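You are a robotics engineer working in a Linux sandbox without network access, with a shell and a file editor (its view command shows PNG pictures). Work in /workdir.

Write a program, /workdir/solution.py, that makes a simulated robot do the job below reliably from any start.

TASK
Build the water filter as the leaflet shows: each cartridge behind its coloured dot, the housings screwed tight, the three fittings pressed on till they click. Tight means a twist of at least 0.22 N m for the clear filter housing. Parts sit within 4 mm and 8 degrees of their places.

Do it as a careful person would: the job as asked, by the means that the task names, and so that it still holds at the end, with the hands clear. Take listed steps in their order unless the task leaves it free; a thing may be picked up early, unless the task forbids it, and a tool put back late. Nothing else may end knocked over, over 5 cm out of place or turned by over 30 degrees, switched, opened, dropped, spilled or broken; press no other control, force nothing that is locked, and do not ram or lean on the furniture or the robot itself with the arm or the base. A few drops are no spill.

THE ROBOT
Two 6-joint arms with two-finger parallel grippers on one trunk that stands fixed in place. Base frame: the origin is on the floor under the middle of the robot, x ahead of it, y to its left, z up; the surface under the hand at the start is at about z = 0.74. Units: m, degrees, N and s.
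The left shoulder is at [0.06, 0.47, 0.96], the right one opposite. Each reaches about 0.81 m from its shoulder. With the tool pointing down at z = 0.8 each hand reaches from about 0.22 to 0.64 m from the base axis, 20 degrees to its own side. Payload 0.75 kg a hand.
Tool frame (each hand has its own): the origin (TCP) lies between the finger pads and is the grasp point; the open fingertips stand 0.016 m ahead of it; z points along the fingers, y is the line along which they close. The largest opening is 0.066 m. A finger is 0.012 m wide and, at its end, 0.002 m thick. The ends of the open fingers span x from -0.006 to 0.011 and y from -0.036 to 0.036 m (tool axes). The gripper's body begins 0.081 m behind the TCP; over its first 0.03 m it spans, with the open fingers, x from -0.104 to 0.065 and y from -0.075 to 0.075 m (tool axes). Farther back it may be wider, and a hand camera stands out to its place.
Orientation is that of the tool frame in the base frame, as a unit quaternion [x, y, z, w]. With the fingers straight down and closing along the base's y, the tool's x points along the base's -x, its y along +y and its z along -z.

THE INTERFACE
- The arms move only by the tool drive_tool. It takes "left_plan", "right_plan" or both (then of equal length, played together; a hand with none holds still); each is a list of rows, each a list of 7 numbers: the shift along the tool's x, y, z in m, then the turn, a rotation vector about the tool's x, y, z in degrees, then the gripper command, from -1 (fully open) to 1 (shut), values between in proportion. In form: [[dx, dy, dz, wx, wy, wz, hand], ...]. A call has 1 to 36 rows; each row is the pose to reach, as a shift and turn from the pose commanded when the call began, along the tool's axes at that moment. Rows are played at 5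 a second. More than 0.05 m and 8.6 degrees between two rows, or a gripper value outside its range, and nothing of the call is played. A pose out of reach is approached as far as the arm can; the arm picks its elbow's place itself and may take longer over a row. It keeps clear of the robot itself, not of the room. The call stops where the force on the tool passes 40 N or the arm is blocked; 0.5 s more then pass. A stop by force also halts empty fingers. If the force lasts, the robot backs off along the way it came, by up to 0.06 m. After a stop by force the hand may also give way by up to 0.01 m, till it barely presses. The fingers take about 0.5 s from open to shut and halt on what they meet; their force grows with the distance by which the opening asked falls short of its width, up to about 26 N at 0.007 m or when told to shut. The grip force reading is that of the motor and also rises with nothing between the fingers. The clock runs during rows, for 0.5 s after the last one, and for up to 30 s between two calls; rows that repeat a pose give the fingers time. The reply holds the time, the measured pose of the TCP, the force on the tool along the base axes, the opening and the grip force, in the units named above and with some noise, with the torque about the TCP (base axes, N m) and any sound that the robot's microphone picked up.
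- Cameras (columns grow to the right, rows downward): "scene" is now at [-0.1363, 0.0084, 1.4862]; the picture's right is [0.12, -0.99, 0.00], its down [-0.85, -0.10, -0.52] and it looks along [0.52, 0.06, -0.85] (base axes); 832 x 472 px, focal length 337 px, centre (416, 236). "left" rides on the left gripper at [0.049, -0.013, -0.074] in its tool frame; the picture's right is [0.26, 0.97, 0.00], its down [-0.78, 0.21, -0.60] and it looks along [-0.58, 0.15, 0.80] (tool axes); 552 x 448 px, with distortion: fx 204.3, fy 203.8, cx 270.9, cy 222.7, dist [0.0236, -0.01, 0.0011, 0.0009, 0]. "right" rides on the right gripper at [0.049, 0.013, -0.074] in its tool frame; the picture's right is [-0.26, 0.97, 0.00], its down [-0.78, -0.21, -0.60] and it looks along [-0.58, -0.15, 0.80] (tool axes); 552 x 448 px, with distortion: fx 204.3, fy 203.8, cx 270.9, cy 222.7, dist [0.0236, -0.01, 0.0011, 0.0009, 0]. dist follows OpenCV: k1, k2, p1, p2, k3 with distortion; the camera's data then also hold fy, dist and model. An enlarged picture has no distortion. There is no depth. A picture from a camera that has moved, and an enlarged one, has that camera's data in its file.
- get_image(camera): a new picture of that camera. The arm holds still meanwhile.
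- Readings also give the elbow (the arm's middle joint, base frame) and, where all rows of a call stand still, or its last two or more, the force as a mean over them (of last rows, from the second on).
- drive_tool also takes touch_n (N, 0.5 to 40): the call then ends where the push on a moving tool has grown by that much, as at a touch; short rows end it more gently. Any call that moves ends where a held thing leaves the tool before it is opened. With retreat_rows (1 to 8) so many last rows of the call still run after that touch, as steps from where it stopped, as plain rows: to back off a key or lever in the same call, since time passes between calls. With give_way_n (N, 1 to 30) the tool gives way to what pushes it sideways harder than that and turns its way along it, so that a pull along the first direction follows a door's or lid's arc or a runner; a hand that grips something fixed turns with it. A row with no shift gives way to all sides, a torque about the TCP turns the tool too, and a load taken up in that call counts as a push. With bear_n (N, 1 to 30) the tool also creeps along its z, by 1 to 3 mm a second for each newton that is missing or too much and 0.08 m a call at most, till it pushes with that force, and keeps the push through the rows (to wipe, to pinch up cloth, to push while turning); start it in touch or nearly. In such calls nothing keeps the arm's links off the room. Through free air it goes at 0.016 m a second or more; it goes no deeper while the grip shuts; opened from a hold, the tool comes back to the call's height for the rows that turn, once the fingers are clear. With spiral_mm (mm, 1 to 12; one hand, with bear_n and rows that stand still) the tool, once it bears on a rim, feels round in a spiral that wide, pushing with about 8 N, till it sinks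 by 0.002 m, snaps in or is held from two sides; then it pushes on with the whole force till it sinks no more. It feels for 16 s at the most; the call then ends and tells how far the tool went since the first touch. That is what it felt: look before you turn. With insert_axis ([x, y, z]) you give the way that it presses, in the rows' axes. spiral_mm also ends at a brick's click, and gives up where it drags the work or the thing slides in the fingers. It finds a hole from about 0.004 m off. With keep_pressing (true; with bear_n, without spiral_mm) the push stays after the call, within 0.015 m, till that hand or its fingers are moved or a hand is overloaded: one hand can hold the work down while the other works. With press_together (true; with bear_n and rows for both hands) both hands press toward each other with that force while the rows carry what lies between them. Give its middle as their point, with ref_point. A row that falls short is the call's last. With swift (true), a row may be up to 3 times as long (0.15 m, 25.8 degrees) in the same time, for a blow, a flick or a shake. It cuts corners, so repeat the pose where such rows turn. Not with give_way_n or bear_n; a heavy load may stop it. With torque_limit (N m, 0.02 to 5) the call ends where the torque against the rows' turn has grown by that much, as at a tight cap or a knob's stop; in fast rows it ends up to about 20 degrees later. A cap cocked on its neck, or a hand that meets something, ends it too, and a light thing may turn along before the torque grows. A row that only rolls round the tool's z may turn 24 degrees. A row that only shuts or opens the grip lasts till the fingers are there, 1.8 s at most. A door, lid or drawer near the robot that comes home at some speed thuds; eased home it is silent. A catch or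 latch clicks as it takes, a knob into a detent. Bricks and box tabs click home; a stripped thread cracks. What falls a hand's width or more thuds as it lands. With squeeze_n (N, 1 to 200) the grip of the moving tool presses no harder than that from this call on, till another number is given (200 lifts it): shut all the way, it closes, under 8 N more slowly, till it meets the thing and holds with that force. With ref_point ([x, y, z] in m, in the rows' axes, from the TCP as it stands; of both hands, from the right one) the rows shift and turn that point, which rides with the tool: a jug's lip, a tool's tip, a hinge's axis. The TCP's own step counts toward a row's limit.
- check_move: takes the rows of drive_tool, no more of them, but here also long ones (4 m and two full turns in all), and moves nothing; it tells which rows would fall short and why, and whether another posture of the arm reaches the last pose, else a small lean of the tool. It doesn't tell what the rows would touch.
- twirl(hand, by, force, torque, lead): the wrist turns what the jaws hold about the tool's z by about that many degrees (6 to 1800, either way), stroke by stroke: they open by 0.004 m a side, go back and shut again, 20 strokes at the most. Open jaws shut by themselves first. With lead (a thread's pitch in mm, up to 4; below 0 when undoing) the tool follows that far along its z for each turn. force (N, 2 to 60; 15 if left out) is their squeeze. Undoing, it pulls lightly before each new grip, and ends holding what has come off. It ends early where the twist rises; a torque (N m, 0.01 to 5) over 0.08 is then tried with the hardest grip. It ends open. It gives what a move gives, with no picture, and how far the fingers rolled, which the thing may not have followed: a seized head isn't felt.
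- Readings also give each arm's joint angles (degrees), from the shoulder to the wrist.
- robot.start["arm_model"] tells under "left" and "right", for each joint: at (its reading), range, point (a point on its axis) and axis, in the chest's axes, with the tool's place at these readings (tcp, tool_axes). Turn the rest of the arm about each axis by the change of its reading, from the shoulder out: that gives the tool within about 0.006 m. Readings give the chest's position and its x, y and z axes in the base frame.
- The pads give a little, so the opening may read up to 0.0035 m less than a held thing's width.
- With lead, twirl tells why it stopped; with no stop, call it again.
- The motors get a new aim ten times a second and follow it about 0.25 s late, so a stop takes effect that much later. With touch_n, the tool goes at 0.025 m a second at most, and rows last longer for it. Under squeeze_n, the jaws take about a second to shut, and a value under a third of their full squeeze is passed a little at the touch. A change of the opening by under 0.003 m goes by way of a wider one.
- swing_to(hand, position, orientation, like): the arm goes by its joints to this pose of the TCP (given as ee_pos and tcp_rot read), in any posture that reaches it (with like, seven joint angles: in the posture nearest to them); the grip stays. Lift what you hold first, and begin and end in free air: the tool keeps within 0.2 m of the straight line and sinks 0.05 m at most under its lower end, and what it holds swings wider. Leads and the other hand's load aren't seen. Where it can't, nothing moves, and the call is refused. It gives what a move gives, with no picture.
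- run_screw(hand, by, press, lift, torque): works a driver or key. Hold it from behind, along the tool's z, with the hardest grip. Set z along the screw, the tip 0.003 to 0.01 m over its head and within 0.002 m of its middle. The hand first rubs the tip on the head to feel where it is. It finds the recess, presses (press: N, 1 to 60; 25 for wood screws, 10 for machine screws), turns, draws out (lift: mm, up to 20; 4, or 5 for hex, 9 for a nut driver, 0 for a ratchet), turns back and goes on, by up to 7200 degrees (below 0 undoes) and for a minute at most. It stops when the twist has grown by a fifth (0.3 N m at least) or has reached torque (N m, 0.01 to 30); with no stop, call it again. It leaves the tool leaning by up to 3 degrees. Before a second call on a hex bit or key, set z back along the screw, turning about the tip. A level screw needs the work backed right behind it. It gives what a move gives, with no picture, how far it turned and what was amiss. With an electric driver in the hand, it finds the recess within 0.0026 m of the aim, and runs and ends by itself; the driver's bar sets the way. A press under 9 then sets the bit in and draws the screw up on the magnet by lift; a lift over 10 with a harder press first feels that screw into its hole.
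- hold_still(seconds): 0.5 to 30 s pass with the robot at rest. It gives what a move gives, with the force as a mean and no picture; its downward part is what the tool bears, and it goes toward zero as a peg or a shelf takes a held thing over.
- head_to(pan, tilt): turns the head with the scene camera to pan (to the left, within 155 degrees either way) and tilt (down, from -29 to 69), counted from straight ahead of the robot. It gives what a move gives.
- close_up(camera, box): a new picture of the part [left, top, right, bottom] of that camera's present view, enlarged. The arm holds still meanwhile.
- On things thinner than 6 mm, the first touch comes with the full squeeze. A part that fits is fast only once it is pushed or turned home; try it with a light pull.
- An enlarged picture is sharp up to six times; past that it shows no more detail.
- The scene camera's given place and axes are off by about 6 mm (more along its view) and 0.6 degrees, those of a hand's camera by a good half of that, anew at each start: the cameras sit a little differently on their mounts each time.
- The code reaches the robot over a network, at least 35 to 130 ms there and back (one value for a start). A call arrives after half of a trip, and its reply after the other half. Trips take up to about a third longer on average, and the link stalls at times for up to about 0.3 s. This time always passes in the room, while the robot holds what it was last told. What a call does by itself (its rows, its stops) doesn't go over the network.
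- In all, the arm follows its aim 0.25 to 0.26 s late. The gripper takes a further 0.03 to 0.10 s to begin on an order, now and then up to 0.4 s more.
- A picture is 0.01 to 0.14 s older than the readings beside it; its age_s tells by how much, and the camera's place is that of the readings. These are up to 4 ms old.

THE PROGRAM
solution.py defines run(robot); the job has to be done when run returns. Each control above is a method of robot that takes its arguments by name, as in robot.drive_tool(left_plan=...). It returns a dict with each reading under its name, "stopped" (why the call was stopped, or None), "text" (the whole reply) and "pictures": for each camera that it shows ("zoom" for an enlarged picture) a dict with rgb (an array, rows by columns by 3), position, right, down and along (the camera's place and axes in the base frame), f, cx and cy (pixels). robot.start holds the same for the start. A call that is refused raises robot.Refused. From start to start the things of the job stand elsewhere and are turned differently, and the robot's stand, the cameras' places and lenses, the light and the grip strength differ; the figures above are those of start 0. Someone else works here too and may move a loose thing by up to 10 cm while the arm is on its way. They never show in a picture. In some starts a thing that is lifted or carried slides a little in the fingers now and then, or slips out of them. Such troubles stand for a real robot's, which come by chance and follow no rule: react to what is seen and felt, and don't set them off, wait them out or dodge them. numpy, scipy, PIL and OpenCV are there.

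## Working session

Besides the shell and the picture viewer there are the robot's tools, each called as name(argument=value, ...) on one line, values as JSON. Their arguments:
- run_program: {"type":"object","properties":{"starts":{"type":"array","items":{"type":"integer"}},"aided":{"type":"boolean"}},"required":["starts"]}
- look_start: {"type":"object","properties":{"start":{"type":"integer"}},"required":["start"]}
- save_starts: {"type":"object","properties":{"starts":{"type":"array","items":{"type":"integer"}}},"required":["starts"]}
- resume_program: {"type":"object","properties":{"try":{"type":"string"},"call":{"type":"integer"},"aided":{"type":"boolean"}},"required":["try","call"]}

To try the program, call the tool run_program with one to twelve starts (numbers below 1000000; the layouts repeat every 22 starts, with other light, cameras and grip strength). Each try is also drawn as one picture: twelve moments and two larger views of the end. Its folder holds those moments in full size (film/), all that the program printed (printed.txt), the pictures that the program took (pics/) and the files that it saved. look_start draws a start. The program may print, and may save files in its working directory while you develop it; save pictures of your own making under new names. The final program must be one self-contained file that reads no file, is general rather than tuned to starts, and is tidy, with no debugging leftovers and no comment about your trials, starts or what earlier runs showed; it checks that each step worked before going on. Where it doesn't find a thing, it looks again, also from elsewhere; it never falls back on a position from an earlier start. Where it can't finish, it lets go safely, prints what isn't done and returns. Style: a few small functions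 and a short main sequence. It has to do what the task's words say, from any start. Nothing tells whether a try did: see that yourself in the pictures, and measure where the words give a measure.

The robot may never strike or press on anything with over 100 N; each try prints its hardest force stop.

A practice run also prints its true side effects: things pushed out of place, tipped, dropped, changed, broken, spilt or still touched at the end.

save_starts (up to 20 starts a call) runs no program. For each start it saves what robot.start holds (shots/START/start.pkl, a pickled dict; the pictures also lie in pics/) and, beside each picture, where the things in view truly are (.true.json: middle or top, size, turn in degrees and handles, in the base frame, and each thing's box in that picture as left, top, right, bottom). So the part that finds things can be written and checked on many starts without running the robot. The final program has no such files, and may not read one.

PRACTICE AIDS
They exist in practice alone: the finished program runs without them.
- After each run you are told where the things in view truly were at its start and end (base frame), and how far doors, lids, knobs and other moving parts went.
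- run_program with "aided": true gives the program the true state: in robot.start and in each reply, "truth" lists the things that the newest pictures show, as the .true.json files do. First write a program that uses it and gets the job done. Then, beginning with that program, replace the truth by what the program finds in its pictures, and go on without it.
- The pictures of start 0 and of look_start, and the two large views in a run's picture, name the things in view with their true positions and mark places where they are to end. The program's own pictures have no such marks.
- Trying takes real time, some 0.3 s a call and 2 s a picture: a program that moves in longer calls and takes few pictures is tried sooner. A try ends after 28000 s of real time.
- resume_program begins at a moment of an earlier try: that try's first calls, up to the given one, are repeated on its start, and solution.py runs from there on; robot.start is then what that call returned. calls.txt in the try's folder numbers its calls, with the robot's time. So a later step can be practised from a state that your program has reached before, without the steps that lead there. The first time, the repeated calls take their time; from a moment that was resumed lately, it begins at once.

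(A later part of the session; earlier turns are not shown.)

View /tmp/a.jpg

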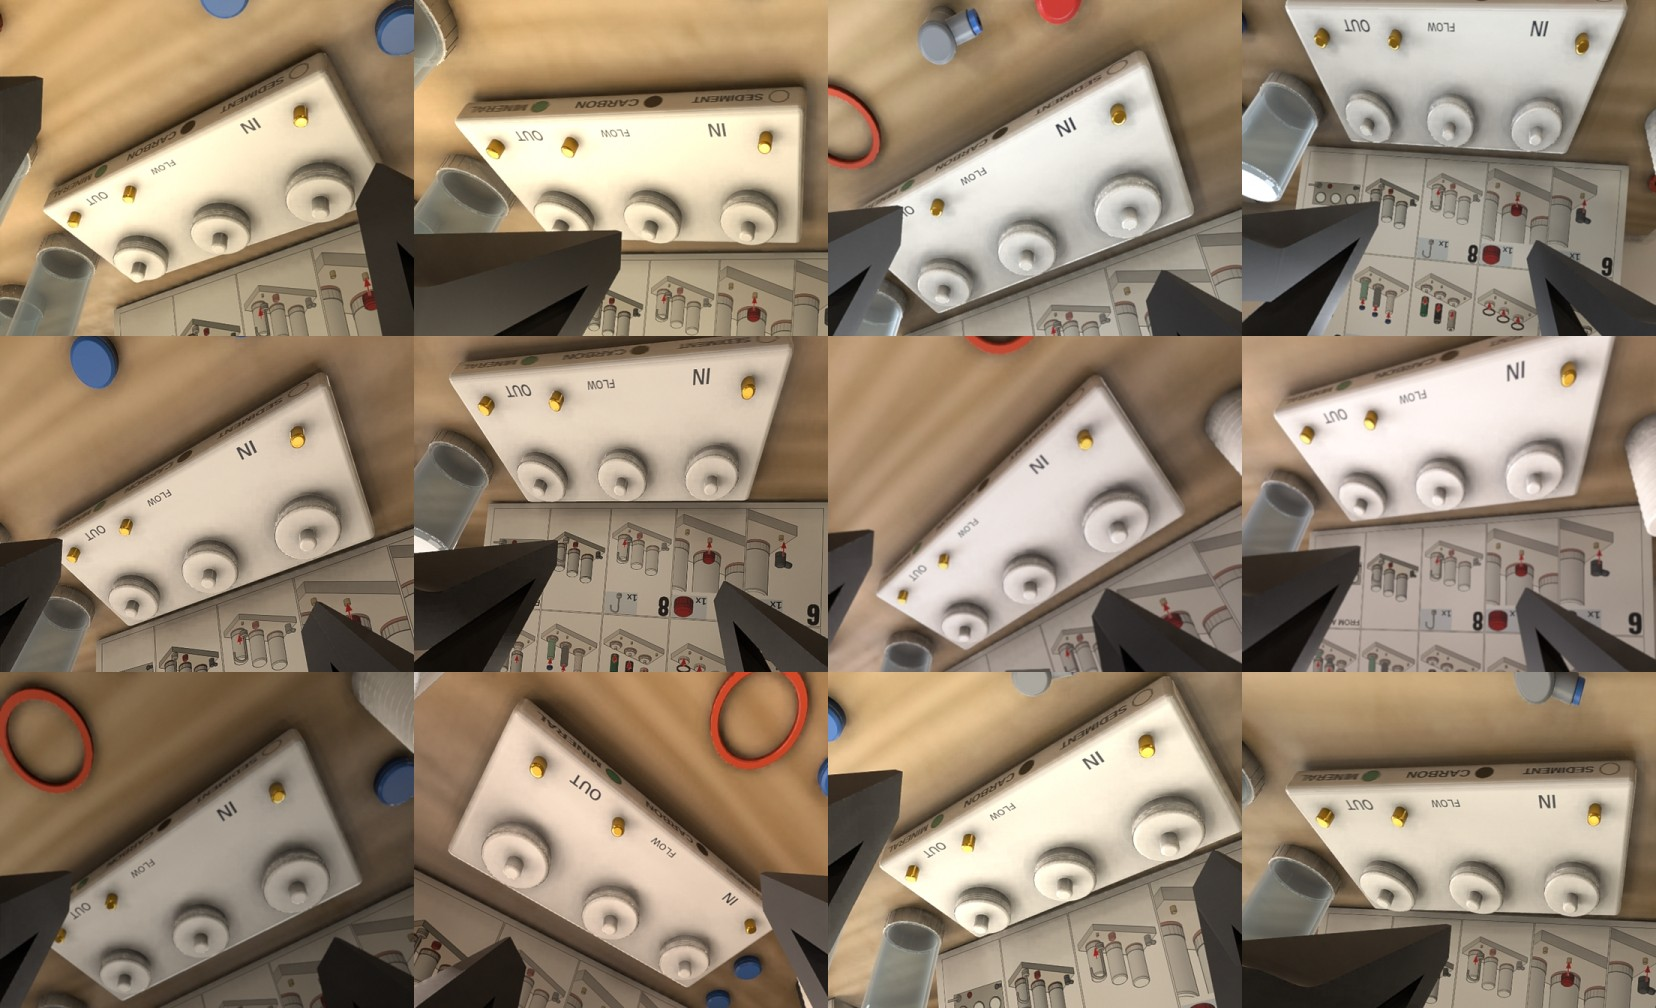

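```bash
cd /workdir; ls; wc -l src/*
```

```text
__pycache__
dev
mk.sh
pics
runs
shots
solution.py
src
start0
   23 src/00_head.py
   85 src/10_geometry.py
   82 src/20_edges.py
   82 src/25_shapes.py
  141 src/30_picture.py
   57 src/35_detect.py
  106 src/40_belief.py
  148 src/50_arm.py
  102 src/60_plan.py
  123 src/70_bench.py
  116 src/75_survey.py
  225 src/80_handle.py
   80 src/90_run.py
 1370 total
```

```bash
cd /workdir; cat src/00_head.py src/10_geometry.py src/20_edges.py src/25_shapes.py
```

```text
"""Builds the water filter of the leaflet: rings, cartridges, end pieces, housings, fittings."""
from collections import namedtuple
from functools import partial
from itertools import permutations, product

import cv2
import numpy as np
from numpy import radians
from numpy.linalg import cholesky, inv, norm
from scipy.linalg import block_diag
from scipy.ndimage import gaussian_filter1d
from scipy.spatial.transform import Rotation

TABLE = 0.74
UP = np.array([0.0, 0.0, 1.0])
Fit = namedtuple("Fit", "pose unknowns covariance quality count")
Colour = namedtuple("Colour", "red blue hue_spread light light_spread")
SURE, SEEN = 0.26, 0.18
TOE = 25.0
FACETS = 0.00012
FAINT = 12.0
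EDGE_NOISE = 1.5

# ---------------------------------------------------------------- geometry

def frame(position=(0, 0, 0), rotvec=(0, 0, 0)):
    T = np.eye(4)
    T[:3, :3] = cv2.Rodrigues(np.array(rotvec, float))[0]
    T[:3, 3] = position
    return T


def twisted(T, twist):
    """T after a shift and a turn, both given in its own axes."""
    return T @ frame(twist[:3], twist[3:])


def difference(A, B):
    """The twist that takes B to A."""
    D = inv(B) @ A
    return np.r_[D[:3, 3], Rotation.from_matrix(D[:3, :3]).as_rotvec()]


def apply(T, points):
    return np.asarray(points, float) @ T[:3, :3].T + T[:3, 3]


def raised(T, height):
    return frame(UP * height) @ T


def yaw_of(T):
    """The turn about the upright axis, for a thing that stands and for a tool alike."""
    return np.arctan2(-T[0, 1], T[1, 1])


def tool_pose(position, azimuth, tilt):
    """A tool that points toward the azimuth, tilted that far from straight down."""
    return frame(position, UP * azimuth) @ frame(rotvec=(0, np.pi - tilt, 0))


def line(A, B, step):
    """Poses from A to B, at most step apart (a radian counts as 0.3 m)."""
    twist = difference(B, A)
    count = int(max(norm(twist[:3]), norm(twist[3:]) * 0.3) / step) + 1
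    return [twisted(A, twist * k / count) for k in range(1, count + 1)]


def wrapped(angle):
    return (angle + np.pi) % (2 * np.pi) - np.pi


def unit(v):
    return v / (norm(v, axis=-1, keepdims=True) + 1e-12)


def deviations(mm, degrees):
    """Standard deviations of a twist; each of the two may be one number or three."""
    return np.r_[np.ones(3) * mm / 1000, np.ones(3) * radians(degrees)]


def peaks(spots, merit, spacing, count, least):
    """The spots of highest merit that lie some way apart."""
    best = []
    while len(best) < count and merit.max(initial=least) > least:
        best.append(spots[merit.argmax()])
        merit = np.where(norm(spots - best[-1], axis=1) < spacing, least, merit)
    return best


def placed(cylinders, T):
    """Upright cylinders (x, y, radius, bottom, top) that are given in the frame T."""
    middles = apply(T, np.c_[cylinders[:, :2], cylinders[:, 3:].mean(1)])
    return np.c_[middles[:, :2], cylinders[:, 2], middles[:, 2:] + np.diff(cylinders[:, 3:]) * (-0.5, 0.5)]


def hidden_by(points, eye, cylinders):
    """Which points lie behind upright cylinders, seen from eye."""
    hidden = np.zeros(len(points), bool)
    ray = eye - points
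    for x, y, radius, bottom, top in cylinders:
        q = points[:, :2] - (x, y)
        a, b = (ray[:, :2] ** 2).sum(1) + 1e-12, (q * ray[:, :2]).sum(1)
        root = np.sqrt(np.maximum(b * b - a * ((q ** 2).sum(1) - radius ** 2), 0))
        span = np.sort((np.array([[bottom], [top]]) - points[:, 2]) / (ray[:, 2] + 1e-12), axis=0)
        hidden |= np.maximum(np.maximum((-b - root) / a, span[0]), 1e-3) < np.minimum((root - b) / a, span[1])
    return hidden


# ---------------------------------------------------------------- edge models
# An edge model is an array with one row for each point: its place (3), its tangent (3),
# a direction that leads out of the surface there (3), and the contrast expected across it.

ANY, LIGHT, DARK, RED, BLUE, GREEN, BRASS, PALE = range(8)
CONTRAST = np.array([[0, 0, 0], [.33, .33, .33], [-.33, -.33, -.33], [1, -1, 0], [-1, 0, 1],
                     [-1, 1, 0], [0, 0, -.8], [-.7, 0, 1]], np.float32)


def line_edges(a, b, outward, contrast, step):
    a, b = np.array(a, float), np.array(b, float)
    count = max(int(norm(b - a) / step), 1)
    points = a + (b - a) * (np.arange(count)[:, None] + 0.5) / count
    return np.c_[points, np.tile(np.r_[unit(b - a), outward, contrast], (count, 1))]


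def turned_edges(profile, eye, step, at=(0, 0)):
    """The outline of a turned shape. The profile runs from the top down in rows of radius and
    height (mm), contrast as an outline and contrast as an inner crease (None: not looked for)."""
    r, z = np.array([row[:2] for row in profile]).T / 1000
    eye = eye - (*at, 0)
    bearing, distance = np.arctan2(eye[1], eye[0]), np.hypot(*eye[:2])
    count = max(int(2 * np.pi * abs(r).max() / step), 12)
    angle = bearing + np.arange(count) * 2 * np.pi / count
    radial, around = [np.c_[np.cos(a), np.sin(a), 0 * a] for a in (angle, angle + np.pi / 2)]
    out, up = -np.diff(z), np.diff(r)
    facing = out[:, None] * (radial @ eye - r[:-1, None]) + (up * (eye[2] - z[:-1]))[:, None] > 0
    facing = np.vstack([np.full(count, eye[2] > z[0]), facing, np.full(count, eye[2] < z[-1])])
    edges = [np.zeros((0, 10))]
    for k, (_, _, outline, crease) in enumerate(profile):
        for seen, contrast in ((facing[k] != facing[k + 1], outline), (facing[k] & facing[k + 1], crease)):
            if contrast is not None:
                edges.append(np.c_[radial * r[k] + (0, 0, z[k]), around, radial, np.full(count, contrast)][seen])
        if k + 1 < len(r) and out[k] > step / 2 and outline is not None:
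            cosine = (r[k] - up[k] * (eye[2] - z[k]) / out[k]) / distance
            for a in (bearing + np.arccos(cosine) * np.array([1, -1]) if abs(cosine) < 1 else ()):
                u = np.array([np.cos(a), np.sin(a), 0])
                edges.append(line_edges(u * r[k] + (0, 0, z[k]), u * r[k + 1] + (0, 0, z[k + 1]), u, outline, step))
    return np.vstack(edges) + np.r_[at, np.zeros(8)]


def moved_edges(model, T, eye):
    """The edges of a model whose own frame lies at T."""
    edges = model(apply(inv(T), eye))
    return np.c_[apply(T, edges[:, :3]), edges[:, 3:6] @ T[:3, :3].T, edges[:, 6:9] @ T[:3, :3].T, edges[:, 9]]


def tube_edges(path, radius, contrast, eye, step):
    """The outline of a tube that bends in the x-z plane, with that of its open end."""
    end = frame(path[-1], (0, np.arctan2(*(path[-1] - path[-2])[::2]), 0))
    rim = [(radius * 1000, 0, contrast, None), (radius * 1000, -0.01, None, None)]
    edges = [moved_edges(lambda eye: turned_edges(rim, eye, step), end, eye)]
    for a, b in zip(path, path[1:]):
        side = unit(np.cross(b - a, eye - a))
        edges += [line_edges(a + u * radius, b + u * radius, u, contrast, step) for u in (side, -side)]
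    return np.vstack(edges)


def base_edges(eye, step):
    edges = [turned_edges(shape, eye, step, at) for at in BOSSES for shape in (BOSS, PEG)]
    edges += [turned_edges(STUB, eye, step * 0.6, at) for at in STUBS.values()]
    for axis, side in ((0, 1), (0, -1), (1, 1), (1, -1)):
        outward, along = side * np.eye(3)[axis], np.eye(3)[1 - axis] * (SLAB[1 - axis] - 0.006)
        beyond = eye @ outward - SLAB[axis]
        if beyond < 0:
            over_bevel = eye[2] - SLAB[2] > -beyond
            middle = outward * (SLAB[axis] - BEVEL * (not over_bevel)) + (0, 0, SLAB[2] - BEVEL * over_bevel)
            edges.append(line_edges(middle - along, middle + along, outward, LIGHT, step * 1.5))
    edges = np.vstack(edges)
    solid = [(*at, *size) for at in BOSSES for size in ((0.0212, 0.028, 0.0427), (0.0048, 0.043, 0.054))]
    return edges[~hidden_by(edges[:, :3], eye, solid)]


def finger_edges(width):
    edges = []
    for side in (1, -1):
        near, far, root, near_back, shoulder = (FINGER + (0, width / 2, 0)) * (1, side, 1)
        edges += [line_edges(near, far, (0, -side, 0), DARK, 0.001),
                  line_edges(far, (far + root) / 2, (0, -side, 0), DARK, 0.0015),
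                  line_edges(near_back, shoulder, (0, side, 0), DARK, 0.002)]
    return np.vstack(edges)
class Shape:
    """A kind of part: turned profiles and bent tubes about its upright axis, and where it is gripped (mm)."""

    def __init__(self, name, colour, profiles, grip_height, grip_width, tubes=()):
        self.name, self.colour, self.profiles = name, colour, profiles
        self.grip_height, self.grip_width = grip_height / 1000, grip_width / 1000
        self.tubes = [(np.insert(path, 1, 0, axis=1) / 1000, radius / 1000, contrast) for path, radius, contrast in tubes]
        rims = np.array([row[:2] for profile in profiles for row in profile]) / 1000
        self.radius = rims[:, 0].max()
        self.solids = np.array([(0, 0, self.radius, 0, rims[:, 1].max())] + [
            (x, 0, radius, z - radius, z + radius) for path, radius, _ in self.tubes for a, b in zip(path, path[1:])
            for x, _, z in np.linspace(a, b, int(norm(b - a) / 0.009) + 2)[1:]])
        self.height = self.solids[:, 4].max()
        self.skin = np.outer(np.linspace(0.1, 0.9, 7), UP * rims[:, 1].max())
        self.hull = np.array([(x + r * np.cos(a), r * np.sin(a), z) for x, _, r, *ends in self.solids for z in ends
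                              for a in np.arange(0, 2 * np.pi, np.pi / 6 if r > 0.008 else np.pi / 2)])

    def cylinders(self, pose):
        return placed(self.solids, pose)

    def leeway(self, mm, lean, turn):
        """A spread of its pose; a turn about its axis shows only on a part with a nozzle or neck."""
        return deviations(np.array(mm), np.array([lean, lean, turn * bool(self.tubes)]))

    def edges(self, eye, step):
        edges = np.vstack([turned_edges(profile, eye, step) for profile in self.profiles]
                          + [tube_edges(*tube, eye, step) for tube in self.tubes])
        core = [(0, 0, r / 1000 - 0.001, z_low / 1000, z / 1000 - 0.001) for profile in self.profiles
                for (r, z, *_), (_, z_low, *_) in zip(profile, profile[1:]) if z - z_low > 8]
        return edges[~hidden_by(edges[:, :3], eye, core)]


def cartridge(name, colour, contrast):
    nub = [(4.2, 101, LIGHT, None), (5.7, 100, LIGHT, None), (5.7, 95.5, None, None)]
    body = [(16.7, 94.4, contrast, None), (17.5, 92.9, contrast, None), (17.5, 0, contrast, None)]
    return Shape(name + " cartridge", colour, [nub, body], 80, 34.6)


def outline(contrast, *corners):
    return [(*corner, contrast, None) for corner in corners]


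WHITE = Colour(0.34, 0.328, 0.03, 0.8, 0.5)
RING = Shape("ring", Colour(0.59, 0.17, 0.08, 0.5, 0.8), [outline(RED, (28.35, 6), (28.95, 5.4), (28.95, 0.6), (28.35, 0)),
                                                          outline(RED, (-24.6, 6), (-24, 5.4), (-24, 0.6), (-24.6, 0))], 3, 58)
BEADS = np.array([(0.0265 * np.cos(a), 0.0265 * np.sin(a), 0.003, 0, 0.006) for a in np.arange(30) * np.pi / 15])
RING.skin = BEADS[::3, :3] + 0.001 * UP
CARTRIDGES = [cartridge("white", WHITE, ANY), cartridge("black", Colour(0.34, 0.33, 0.06, 0.2, 0.55), DARK),
              cartridge("green", Colour(0.24, 0.33, 0.05, 0.38, 0.7), GREEN)]
CAP = Shape("end piece", Colour(0.19, 0.51, 0.1, 0.55, 0.8), [outline(BLUE, (11.5, 12), (14, 9.5), (14, 0))], 7, 28)
HOUSING = Shape("housing", Colour(0.32, 0.35, 0.04, 0.75, 0.8),
                [outline(PALE, (24.4, 125), (27.8, 121.8)) + [(27.8, 17, None, None)], [(28.7, 17, ANY, ANY), (28.7, 0, ANY, None)]], 108, 55.5)
ELBOW = Shape("elbow", Colour(0.327, 0.345, 0.04, 0.45, 0.7), [outline(ANY, (8.5, 30), (10.5, 28), (10.5, 0))], 16, 21,
              [([(11, 21.5), (21.9, 21.5)], 6.3, ANY), ([(22.1, 21.5), (25.4, 21.5)], 5.2, BLUE)])
KNOB = Shape("knob", Colour(0.61, 0.19, 0.12, 0.55, 0.8), [outline(RED, (9.4, 20.1), (12.6, 16.7), (12.6, 0))], 12, 25)
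SPOUT = Shape("spout", Colour(0.35, 0.32, 0.09, 0.5, 2), [[(9.5, 24.3, ANY, ANY), (15, 19.5, ANY, ANY), (15, 0, ANY, None)]], 80, 8,
              [([(0, 26), (0, 112), (2.5, 122), (12.5, 132), (27, 136), (39.5, 135.5), (49.5, 132.5), (55, 123), (56, 102)], 4, ANY)])
EASIEST_FIRST = [*CARTRIDGES[:0:-1], CAP, KNOB, HOUSING, CARTRIDGES[0], RING, ELBOW, SPOUT]

# The filter base, in its own frame: x to the back, y to the left, z up from the table.
SLAB, BEVEL = (0.060, 0.125, 0.028), 0.0034
BOSSES = [(0.022, 0.083), (0.022, 0.0), (0.022, -0.083)]
STUBS = {"elbow": (-0.042, 0.1), "knob": (-0.042, -0.04), "spout": (-0.042, -0.1)}
DOTS = np.array([[(-0.06, y + 0.0215 + side, 0.014) for side in (-0.002, 0, 0.002)] for _, y in BOSSES])
DOT_COLOURS = [Colour(0.36, 0.31, 0.05, 0.55, 0.5), Colour(0.4, 0.26, 0.2, 0.09, 0.6), Colour(0.28, 0.3, 0.04, 0.27, 0.6)]
BOSS = [(21.9, 43, LIGHT, LIGHT), (23, 41.5, None, None), (23, 39, DARK, None), (23, 28, ANY, None)]
PEG = [(4.6, 55, LIGHT, LIGHT), (5.8, 53.6, None, None), (5.8, 52, DARK, None), (5.8, 43, DARK, None)]
STUB = [(3.2, 40, BRASS, None), (4.4, 38.6, BRASS, None), (4.4, 28, BRASS, None)]
BASE = Shape("base", Colour(0.33, 0.33, 0.3, 1, 3), [BOSS], 0, 0)
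BASE.edges, BASE.hull = base_edges, np.array([(x, y, z) for x in (-1, 1) for y in (-1, 1) for z in (0, 2)]) * SLAB
BASE.skin = np.array([(-0.022, y, SLAB[2]) for y in np.linspace(-0.11, 0.11, 12)])
BASE.solids = np.array([(*at, *size) for at in BOSSES for size in ((0.023, 0, 0.043), (0.006, 0, 0.055))]
                       + [(*at, 0.005, 0, 0.04) for at in STUBS.values()])

# The hand, in the tool's frame; a finger's y counts from its inner face.
FINGER = np.array([[8.15, 0, 16], [-1.6, 0, 16], [-20.35, 5.4, -35], [8.15, 2.16, 16], [14.5, 15.3, -15]]) / 1000
FINGER_HULL = np.array([[9, -1, 17], [-2.5, -1, 17], [9, 3.5, 17], [-2.5, 3.5, 17], [-30, 6, -60], [27, 6, -60],
                        [16, 17, -15], [26, 40, -50], [-26, 40, -50]]) / 1000
PINCH = np.array([0.0035, 0, 0.0115])
HAND_BOXES = np.array([[-35, 35, -75, 75, -111, -81], [35, 65, -33, 33, -100, -70], [-104, -35, -25, 25, -125, -81],
                       [-40, 40, -40, 40, -220, -111]]) / 1000
```

```bash
cd /workdir; cat src/30_picture.py src/35_detect.py src/40_belief.py
```

```text
# ---------------------------------------------------------------- pictures

def camera_pose(data):
    axes = np.array([data["right"], data["down"], data["along"]]).T
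    return frame(data["position"], Rotation.from_matrix(axes).as_rotvec())


class Picture:
    """An undistorted picture, its camera's pose, and a mask of the pixels that may be used."""

    def __init__(self, data, pose, white=None):
        self.rgb, self.pose, self.white = data["rgb"].astype(np.float32), pose, white
        self.tones = 110 * np.log(self.rgb + TOE)
        self.focal, self.centre = data["f"], np.array([data["cx"], data["cy"]])
        self.usable = np.zeros(self.rgb.shape[:2], np.uint8)
        self.usable[4:-4, 4:-4] = 1
        self.slopes = {}

    def project(self, points):
        local = apply(inv(self.pose), points)
        return local[..., :2] / np.maximum(local[..., 2:], 0.005) * self.focal + self.centre

    def hide(self, points):
        hull = cv2.convexHull(self.project(points).clip(-3000, 3000).astype(np.int32))
        cv2.fillConvexPoly(self.usable, hull, 0)

    def colour_at(self, points):
        return np.median(sample(self.rgb, self.project(points)[None])[0], axis=0)

    def likeness(self, points, colour):
        """How like that colour the picture is at each point (hypotheses by points), from 0 to 1."""
        pixels = self.project(points)
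        rgb = sample(self.rgb, pixels) / self.white + 0.01
        shares = rgb[..., ::2] / rgb.sum(-1, keepdims=True)
        off = ((shares - (colour.red, colour.blue)) ** 2).sum(-1) / colour.hue_spread ** 2
        return np.exp(-off / 2 - (np.log(rgb.mean(-1) / colour.light) / colour.light_spread) ** 2 / 2) * sample(self.usable, pixels)

    def normals(self, edges, pose):
        points = apply(pose, edges[:, :3])
        tangent, outward = [self.project(points + 1e-4 * edges[:, k:k + 3] @ pose[:3, :3].T) - self.project(points) for k in (3, 6)]
        normals = unit(tangent)[:, ::-1] * (1, -1)
        return normals * np.where((normals * outward).sum(1) < 0, -1, 1)[:, None]

    def slope(self, contrast, blur):
        """The gradient of the colour that marks this contrast, as the height of a step."""
        if (contrast, blur) not in self.slopes:
            grey = cv2.GaussianBlur(self.tones @ CONTRAST[contrast], (0, 0), blur)
            both = np.dstack([cv2.Sobel(grey, -1, 1, 0), cv2.Sobel(grey, -1, 0, 1)])
            self.slopes[contrast, blur] = both * (-0.3 * blur) * self.usable[..., None]
        return self.slopes[contrast, blur]

    def agreement(self, pixels, normals, contrasts, blur):
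        """How well the picture shows an edge at each pixel (hypotheses by points), from 0 to 1."""
        result = np.zeros(pixels.shape[:2], np.float32)
        normals = np.broadcast_to(normals, pixels.shape)
        for contrast in np.unique(contrasts):
            these = contrasts == contrast
            for channel in [contrast] if contrast != ANY else [LIGHT, PALE]:
                g, n = sample(self.slope(channel, blur), pixels[:, these]), normals[:, these]
                across = g[..., 0] * n[..., 0] + g[..., 1] * n[..., 1]
                across = (np.abs(across) if contrast == ANY else across) - np.abs(g[..., 0] * n[..., 1] - g[..., 1] * n[..., 0])
                result[:, these] = np.maximum(result[:, these], across / (np.abs(across) + FAINT))
        return result

    def nearest_edges(self, pixels, normals, contrasts, reach):
        """For each point the way along its normal to the likeliest edge, and that edge's strength."""
        way = np.arange(-reach - 3, reach + 3.1, 0.5)
        lines = pixels[:, None] + way[:, None] * normals[:, None]
        colours = sum(sample(self.tones, lines + k * normals[:, None, ::-1] * (1, -1)) for k in (-2, 0, 2)) / 3
        change = -gaussian_filter1d(colours, 2.0, axis=1, order=1) * 6
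        height = np.where(contrasts[:, None] == ANY, norm(change, axis=2) * 0.6,
                          np.einsum("nkc,nc->nk", change, CONTRAST[contrasts]))[:, 5:-5]
        peak = (height[:, 1:-1] >= height[:, :-2]) & (height[:, 1:-1] > height[:, 2:]) & (height[:, 1:-1] > 0)
        merit = peak * np.sqrt(height[:, 1:-1].clip(0)) * np.exp(-(way[6:-6] / reach) ** 2)
        best = merit.argmax(1)
        a, b, c = [height[np.arange(len(best)), best + k] for k in range(3)]
        found = merit.max(1) > 0
        return (way[6:-6][best] + 0.25 * (a - c) / np.minimum(a - 2 * b + c, -1e-6)) * found, found * b / (abs(b) + FAINT)


def sample(image, pixels):
    pixels = pixels.astype(np.float32)
    return np.concatenate([cv2.remap(image, part, None, cv2.INTER_LINEAR)
                           for part in np.array_split(pixels, len(pixels) // 30000 + 1)])


def linearise(picture, model, pose, spread):
    """A model's usable edge points in the picture, and how they move with each unknown."""
    edges = model(apply(inv(pose), picture.pose[:3, 3]), pose)
    points = apply(pose, edges[:, :3])
    keep = sample(picture.usable, picture.project(points)[None])[0] > 0 if len(points) else []
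    edges, points = edges[keep], points[keep]
    pixels = picture.project(points)
    shifts = (spread[:3].T[:, None] + np.cross(spread[3:].T[:, None], edges[:, :3])) @ pose[:3, :3].T
    return pixels, picture.normals(edges, pose), edges[:, 9].astype(int), (picture.project(points + 1e-3 * shifts) - pixels) * 1e3


def search(picture, pixels, normals, contrasts, motion):
    """A few likely values of the unknowns, found by trying many, from blurred to sharp."""
    random, size = np.random.default_rng(0), len(motion)
    stiffness = np.einsum("anc,bnc->ab", motion, motion) / len(pixels)
    trials = random.normal(size=(4000, size)) * 1.2
    widest = np.sqrt(np.linalg.eigvalsh(stiffness)[-1])
    for blur in [b for b in (8, 4, 2) if b < widest / 2.5] + [1.2]:
        step = cholesky(inv(stiffness / (1.2 * blur) ** 2 + 2 * np.eye(size)))
        for _ in range(2):
            places = pixels + np.tensordot(trials, motion, 1)
            merit = picture.agreement(places, normals, contrasts, blur).mean(1) - 0.004 * (trials ** 2).sum(1)
            best, left = [], trials[np.argsort(-merit)[:400]]
            while len(left) and len(best) < 12:
                best.append(left[0])
                left = left[(((left - left[0]) @ stiffness) * (left - left[0])).sum(1) > (0.8 * blur) ** 2]
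            trials = np.vstack([best, np.repeat(best, 60, 0) + random.normal(size=(60 * len(best), size)) @ step.T * 0.6])
    return best[:4]


def refine(picture, model, pose, spread, x, reaches=(5, 4, 3, 2, 2)):
    """The fit nearest to the unknowns x, by drawing the model's points to the picture's edges."""
    for reach in reaches:
        pixels, normals, contrasts, motion = linearise(picture, model, twisted(pose, spread @ x), spread)
        if len(pixels) < 15:
            return Fit(pose, x, np.eye(len(x)), 0.0, 0)
        offset, strength = picture.nearest_edges(pixels, normals, contrasts, reach)
        slope, step = np.einsum("knc,nc->nk", motion, normals), 0 * x
        leeway = np.hypot(reach / 3, FACETS * picture.focal / norm((pose - picture.pose)[:3, 3]))
        for _ in range(4):
            weight = strength / (1 + ((offset - slope @ step) / leeway) ** 2) ** 2
            information = slope.T @ (slope * weight[:, None]) / EDGE_NOISE ** 2 + np.eye(len(x))
            step = np.linalg.solve(information, slope.T @ (weight * offset) / EDGE_NOISE ** 2 - x)
        x = x + step
    return Fit(twisted(pose, spread @ x), x, inv(information), weight.mean(), len(weight))


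def fit(picture, model, pose, spread):
    """Fit an edge model whose pose may be off by twists of spread @ (unit normal unknowns)."""
    pixels, normals, contrasts, motion = linearise(picture, model, pose, spread)
    some = slice(None, None, len(pixels) // 250 + 1)
    guesses = search(picture, pixels[some], normals[some], contrasts[some], motion[:, some]) if len(pixels) >= 15 else []
    return max([refine(picture, model, pose, spread, x) for x in guesses or [np.zeros(spread.shape[1])]],
               key=lambda found: found.quality * min(found.count / max(len(pixels), 1), 1) - 0.004 * norm(found.unknowns) ** 2)


# ---------------------------------------------------------------- finding things on the table

def visible_edges(picture, shape, blockers):
    """The shape's edge model for this picture, less what upright cylinders hide."""
    def model(eye, pose):
        edges = shape.edges(eye, np.clip(5 * norm(eye) / picture.focal, 0.0007, 0.003))
        return edges[~hidden_by(apply(pose, edges[:, :3]), picture.pose[:3, 3], blockers)]
    return model


def outline_merits(picture, edges, pose, spots):
    """How well each edge point shows with the pose shifted to each spot."""
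    pixels = picture.project(apply(pose, edges[:, :3]) + (spots - pose[:3, 3])[:, None])
    return picture.agreement(pixels, picture.normals(edges, pose), edges[:, 9].astype(int), 1.5)


def likely_spots(picture, shape, spots, count, yaw=0.0):
    """The few spots where the shape's colour and the outline of its body show best."""
    if not len(spots):
        return []
    likeness = picture.likeness(spots[:, None] + shape.skin, shape.colour).mean(1)
    spots, merit = spots[likeness > 0.25], np.sqrt(likeness[likeness > 0.25])
    tiles = np.round(spots[:, :2] / 0.06) @ (1, 1000)
    for tile in np.unique(tiles):
        middle = frame(spots[tiles == tile].mean(0), UP * yaw)
        edges = shape.edges(apply(inv(middle), picture.pose[:3, 3]), 0.004)
        body = edges[norm(edges[:, :2], axis=1) < shape.radius + 0.001] if shape.tubes else edges
        merit[tiles == tile] *= outline_merits(picture, body, middle, spots[tiles == tile]).mean(1)
    return peaks(spots, merit, 0.012, count, 0.1)


def aligned(picture, shape, spot, yaws):
    """The upright pose near a spot that explains the most edges in the picture."""
    near, merits = spot + np.mgrid[-4:5, -4:5, :1].reshape(3, -1).T * 0.001, []
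    for yaw in yaws:
        pose = frame(spot, UP * yaw)
        eye = apply(inv(pose), picture.pose[:3, 3])
        edges = shape.edges(eye, 0.002)
        cells = picture.project(apply(pose, edges[:, :3])) / picture.focal * norm(eye) // 0.003
        distinct = np.unique(cells, axis=0, return_index=True)[1]
        merits.append((outline_merits(picture, edges[distinct], pose, near) - 0.2).sum(1))
    turn, shift = np.unravel_index(np.argmax(merits), np.shape(merits))
    return frame(near[shift], UP * yaws[turn])


def judge(picture, shape, pose, blockers):
    """How sure it is that the shape stands about there, and its best pose."""
    spread = np.diag(deviations(np.array([2, 2, 1]), np.array([0.7, 0.7, 4])))
    found = refine(picture, visible_edges(picture, shape, blockers), pose, spread, np.zeros(6), (4, 3, 2.5))
    skin = apply(found.pose, shape.skin)
    seen = ~hidden_by(skin, picture.pose[:3, 3], blockers)
    likeness = picture.likeness(skin[None], shape.colour)[0] @ seen / max(seen.sum(), 0.6 * len(skin))
    return found.quality * np.sqrt(likeness), frame((*found.pose[:2, 3], TABLE), UP * yaw_of(found.pose))


# ---------------------------------------------------------------- what is known, and how well

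class Belief:
    """A Kalman filter over all that is uncertain; each arm, camera and thing owns a block of it."""

    def __init__(self):
        self.mean, self.covariance = np.zeros(0), np.zeros((0, 0))

    def add(self, spread):
        self.mean = np.r_[self.mean, 0 * spread]
        self.covariance = block_diag(self.covariance, np.diag(spread ** 2))
        return slice(len(self.mean) - len(spread), len(self.mean))

    def loosen(self, block, covariance, keep=1.0):
        self.mean[block] *= keep
        self.covariance[block] *= keep
        self.covariance[:, block] *= keep
        self.covariance[block, block] += covariance

    def slope(self, pose_of):
        pose = pose_of(self.mean)
        return np.array([difference(pose_of(self.mean + step), pose) for step in np.eye(len(self.mean)) * 1e-5]).T * 1e5

    def replace(self, block, pose_of):
        """Let the block stand for the error of that pose from now on."""
        change = np.eye(len(self.mean))
        change[block] = self.slope(pose_of)
        self.covariance = change @ self.covariance @ change.T
        self.mean[block] = 0

    def spread(self, pose_of, noise):
        """The spread of a pose, and how unit normal unknowns of that spread bear on the belief."""
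        slope = self.slope(pose_of)
        spread = cholesky(slope @ self.covariance @ slope.T + np.diag(noise ** 2))
        return spread, self.covariance @ slope.T @ inv(spread).T

    def learn(self, gain, found):
        self.mean += gain @ found.unknowns
        self.covariance -= gain @ (np.eye(6) - found.covariance) @ gain.T


class Thing:
    """A thing with an uncertain pose, either in the room or on its carrier (a hand, the base)."""

    def __init__(self, belief, shape):
        self.belief, self.shape, self.block = belief, shape, belief.add(np.zeros(6))
        self.carrier, self.anchor, self.seated, self.sureness = None, None, False, SURE

    def local(self, x=None):
        return twisted(self.anchor, (self.belief.mean if x is None else x)[self.block])

    def pose(self, x=None):
        return self.carrier.pose(x) @ self.local(x) if self.carrier else self.local(x)

    def foot(self):
        """Where its foot would be if it stood upright about its grip."""
        return apply(self.pose(), UP * self.shape.grip_height) - UP * self.shape.grip_height

    def forget(self):
        self.carrier, self.anchor = None, None

    def put(self, anchor, spread, carrier=None):
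        self.carrier, self.anchor = carrier, anchor
        self.belief.loosen(self.block, np.diag(spread ** 2), keep=0)

    def loosen(self, spread):
        self.belief.loosen(self.block, np.diag(spread ** 2))

    def hand_to(self, carrier):
        def relative(x):
            return inv(carrier.pose(x)) @ self.pose(x) if carrier else self.pose(x)
        anchor = relative(self.belief.mean)
        self.belief.replace(self.block, relative)
        self.carrier, self.anchor = carrier, anchor


class Camera:
    """A camera that sits a little off its given place, on the head or on a hand."""

    def __init__(self, robot, belief, name, mount_error, arm=None):
        self.robot, self.belief, self.name, self.arm = robot, belief, name, arm
        self.block = belief.add(mount_error)
        self.white = np.full(3, 180, np.float32)
        self.mount(robot.start)

    def mount(self, reply):
        self.lens = reply["pictures"][self.name]
        self.given = (inv(self.arm.reading) if self.arm else np.eye(4)) @ camera_pose(self.lens)

    def pose(self, x=None):
        own = twisted(self.given, (self.belief.mean if x is None else x)[self.block])
        return self.arm.pose(x) @ own if self.arm else own

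    def picture(self, points, fingers=False):
        """An enlarged picture that shows as much of these points as the camera sees."""
        size = np.array(self.lens["rgb"].shape[1::-1])
        points = np.vstack([points + shift for shift in np.r_[np.eye(3), -np.eye(3)] * 0.012])
        pixels = Picture(self.lens, self.pose()).project(points).clip(0, size)
        extent = size * np.clip((np.ptp(pixels, axis=0) / size).max(), 0.17, 1)
        corner = ((pixels.min(0) + pixels.max(0) - extent) / 2).clip(0, size - extent)
        reply = self.robot.close_up(camera=self.name, box=[int(v) for v in (*corner, *(corner + extent))])
        picture = Picture(reply["pictures"]["zoom"], self.pose(), self.white)
        for side in (1, -1) if self.arm and not fingers else ():
            picture.hide(apply(self.arm.pose(), (FINGER_HULL + (0, self.arm.width / 2, 0)) * (1, side, 1)))
        return picture
```

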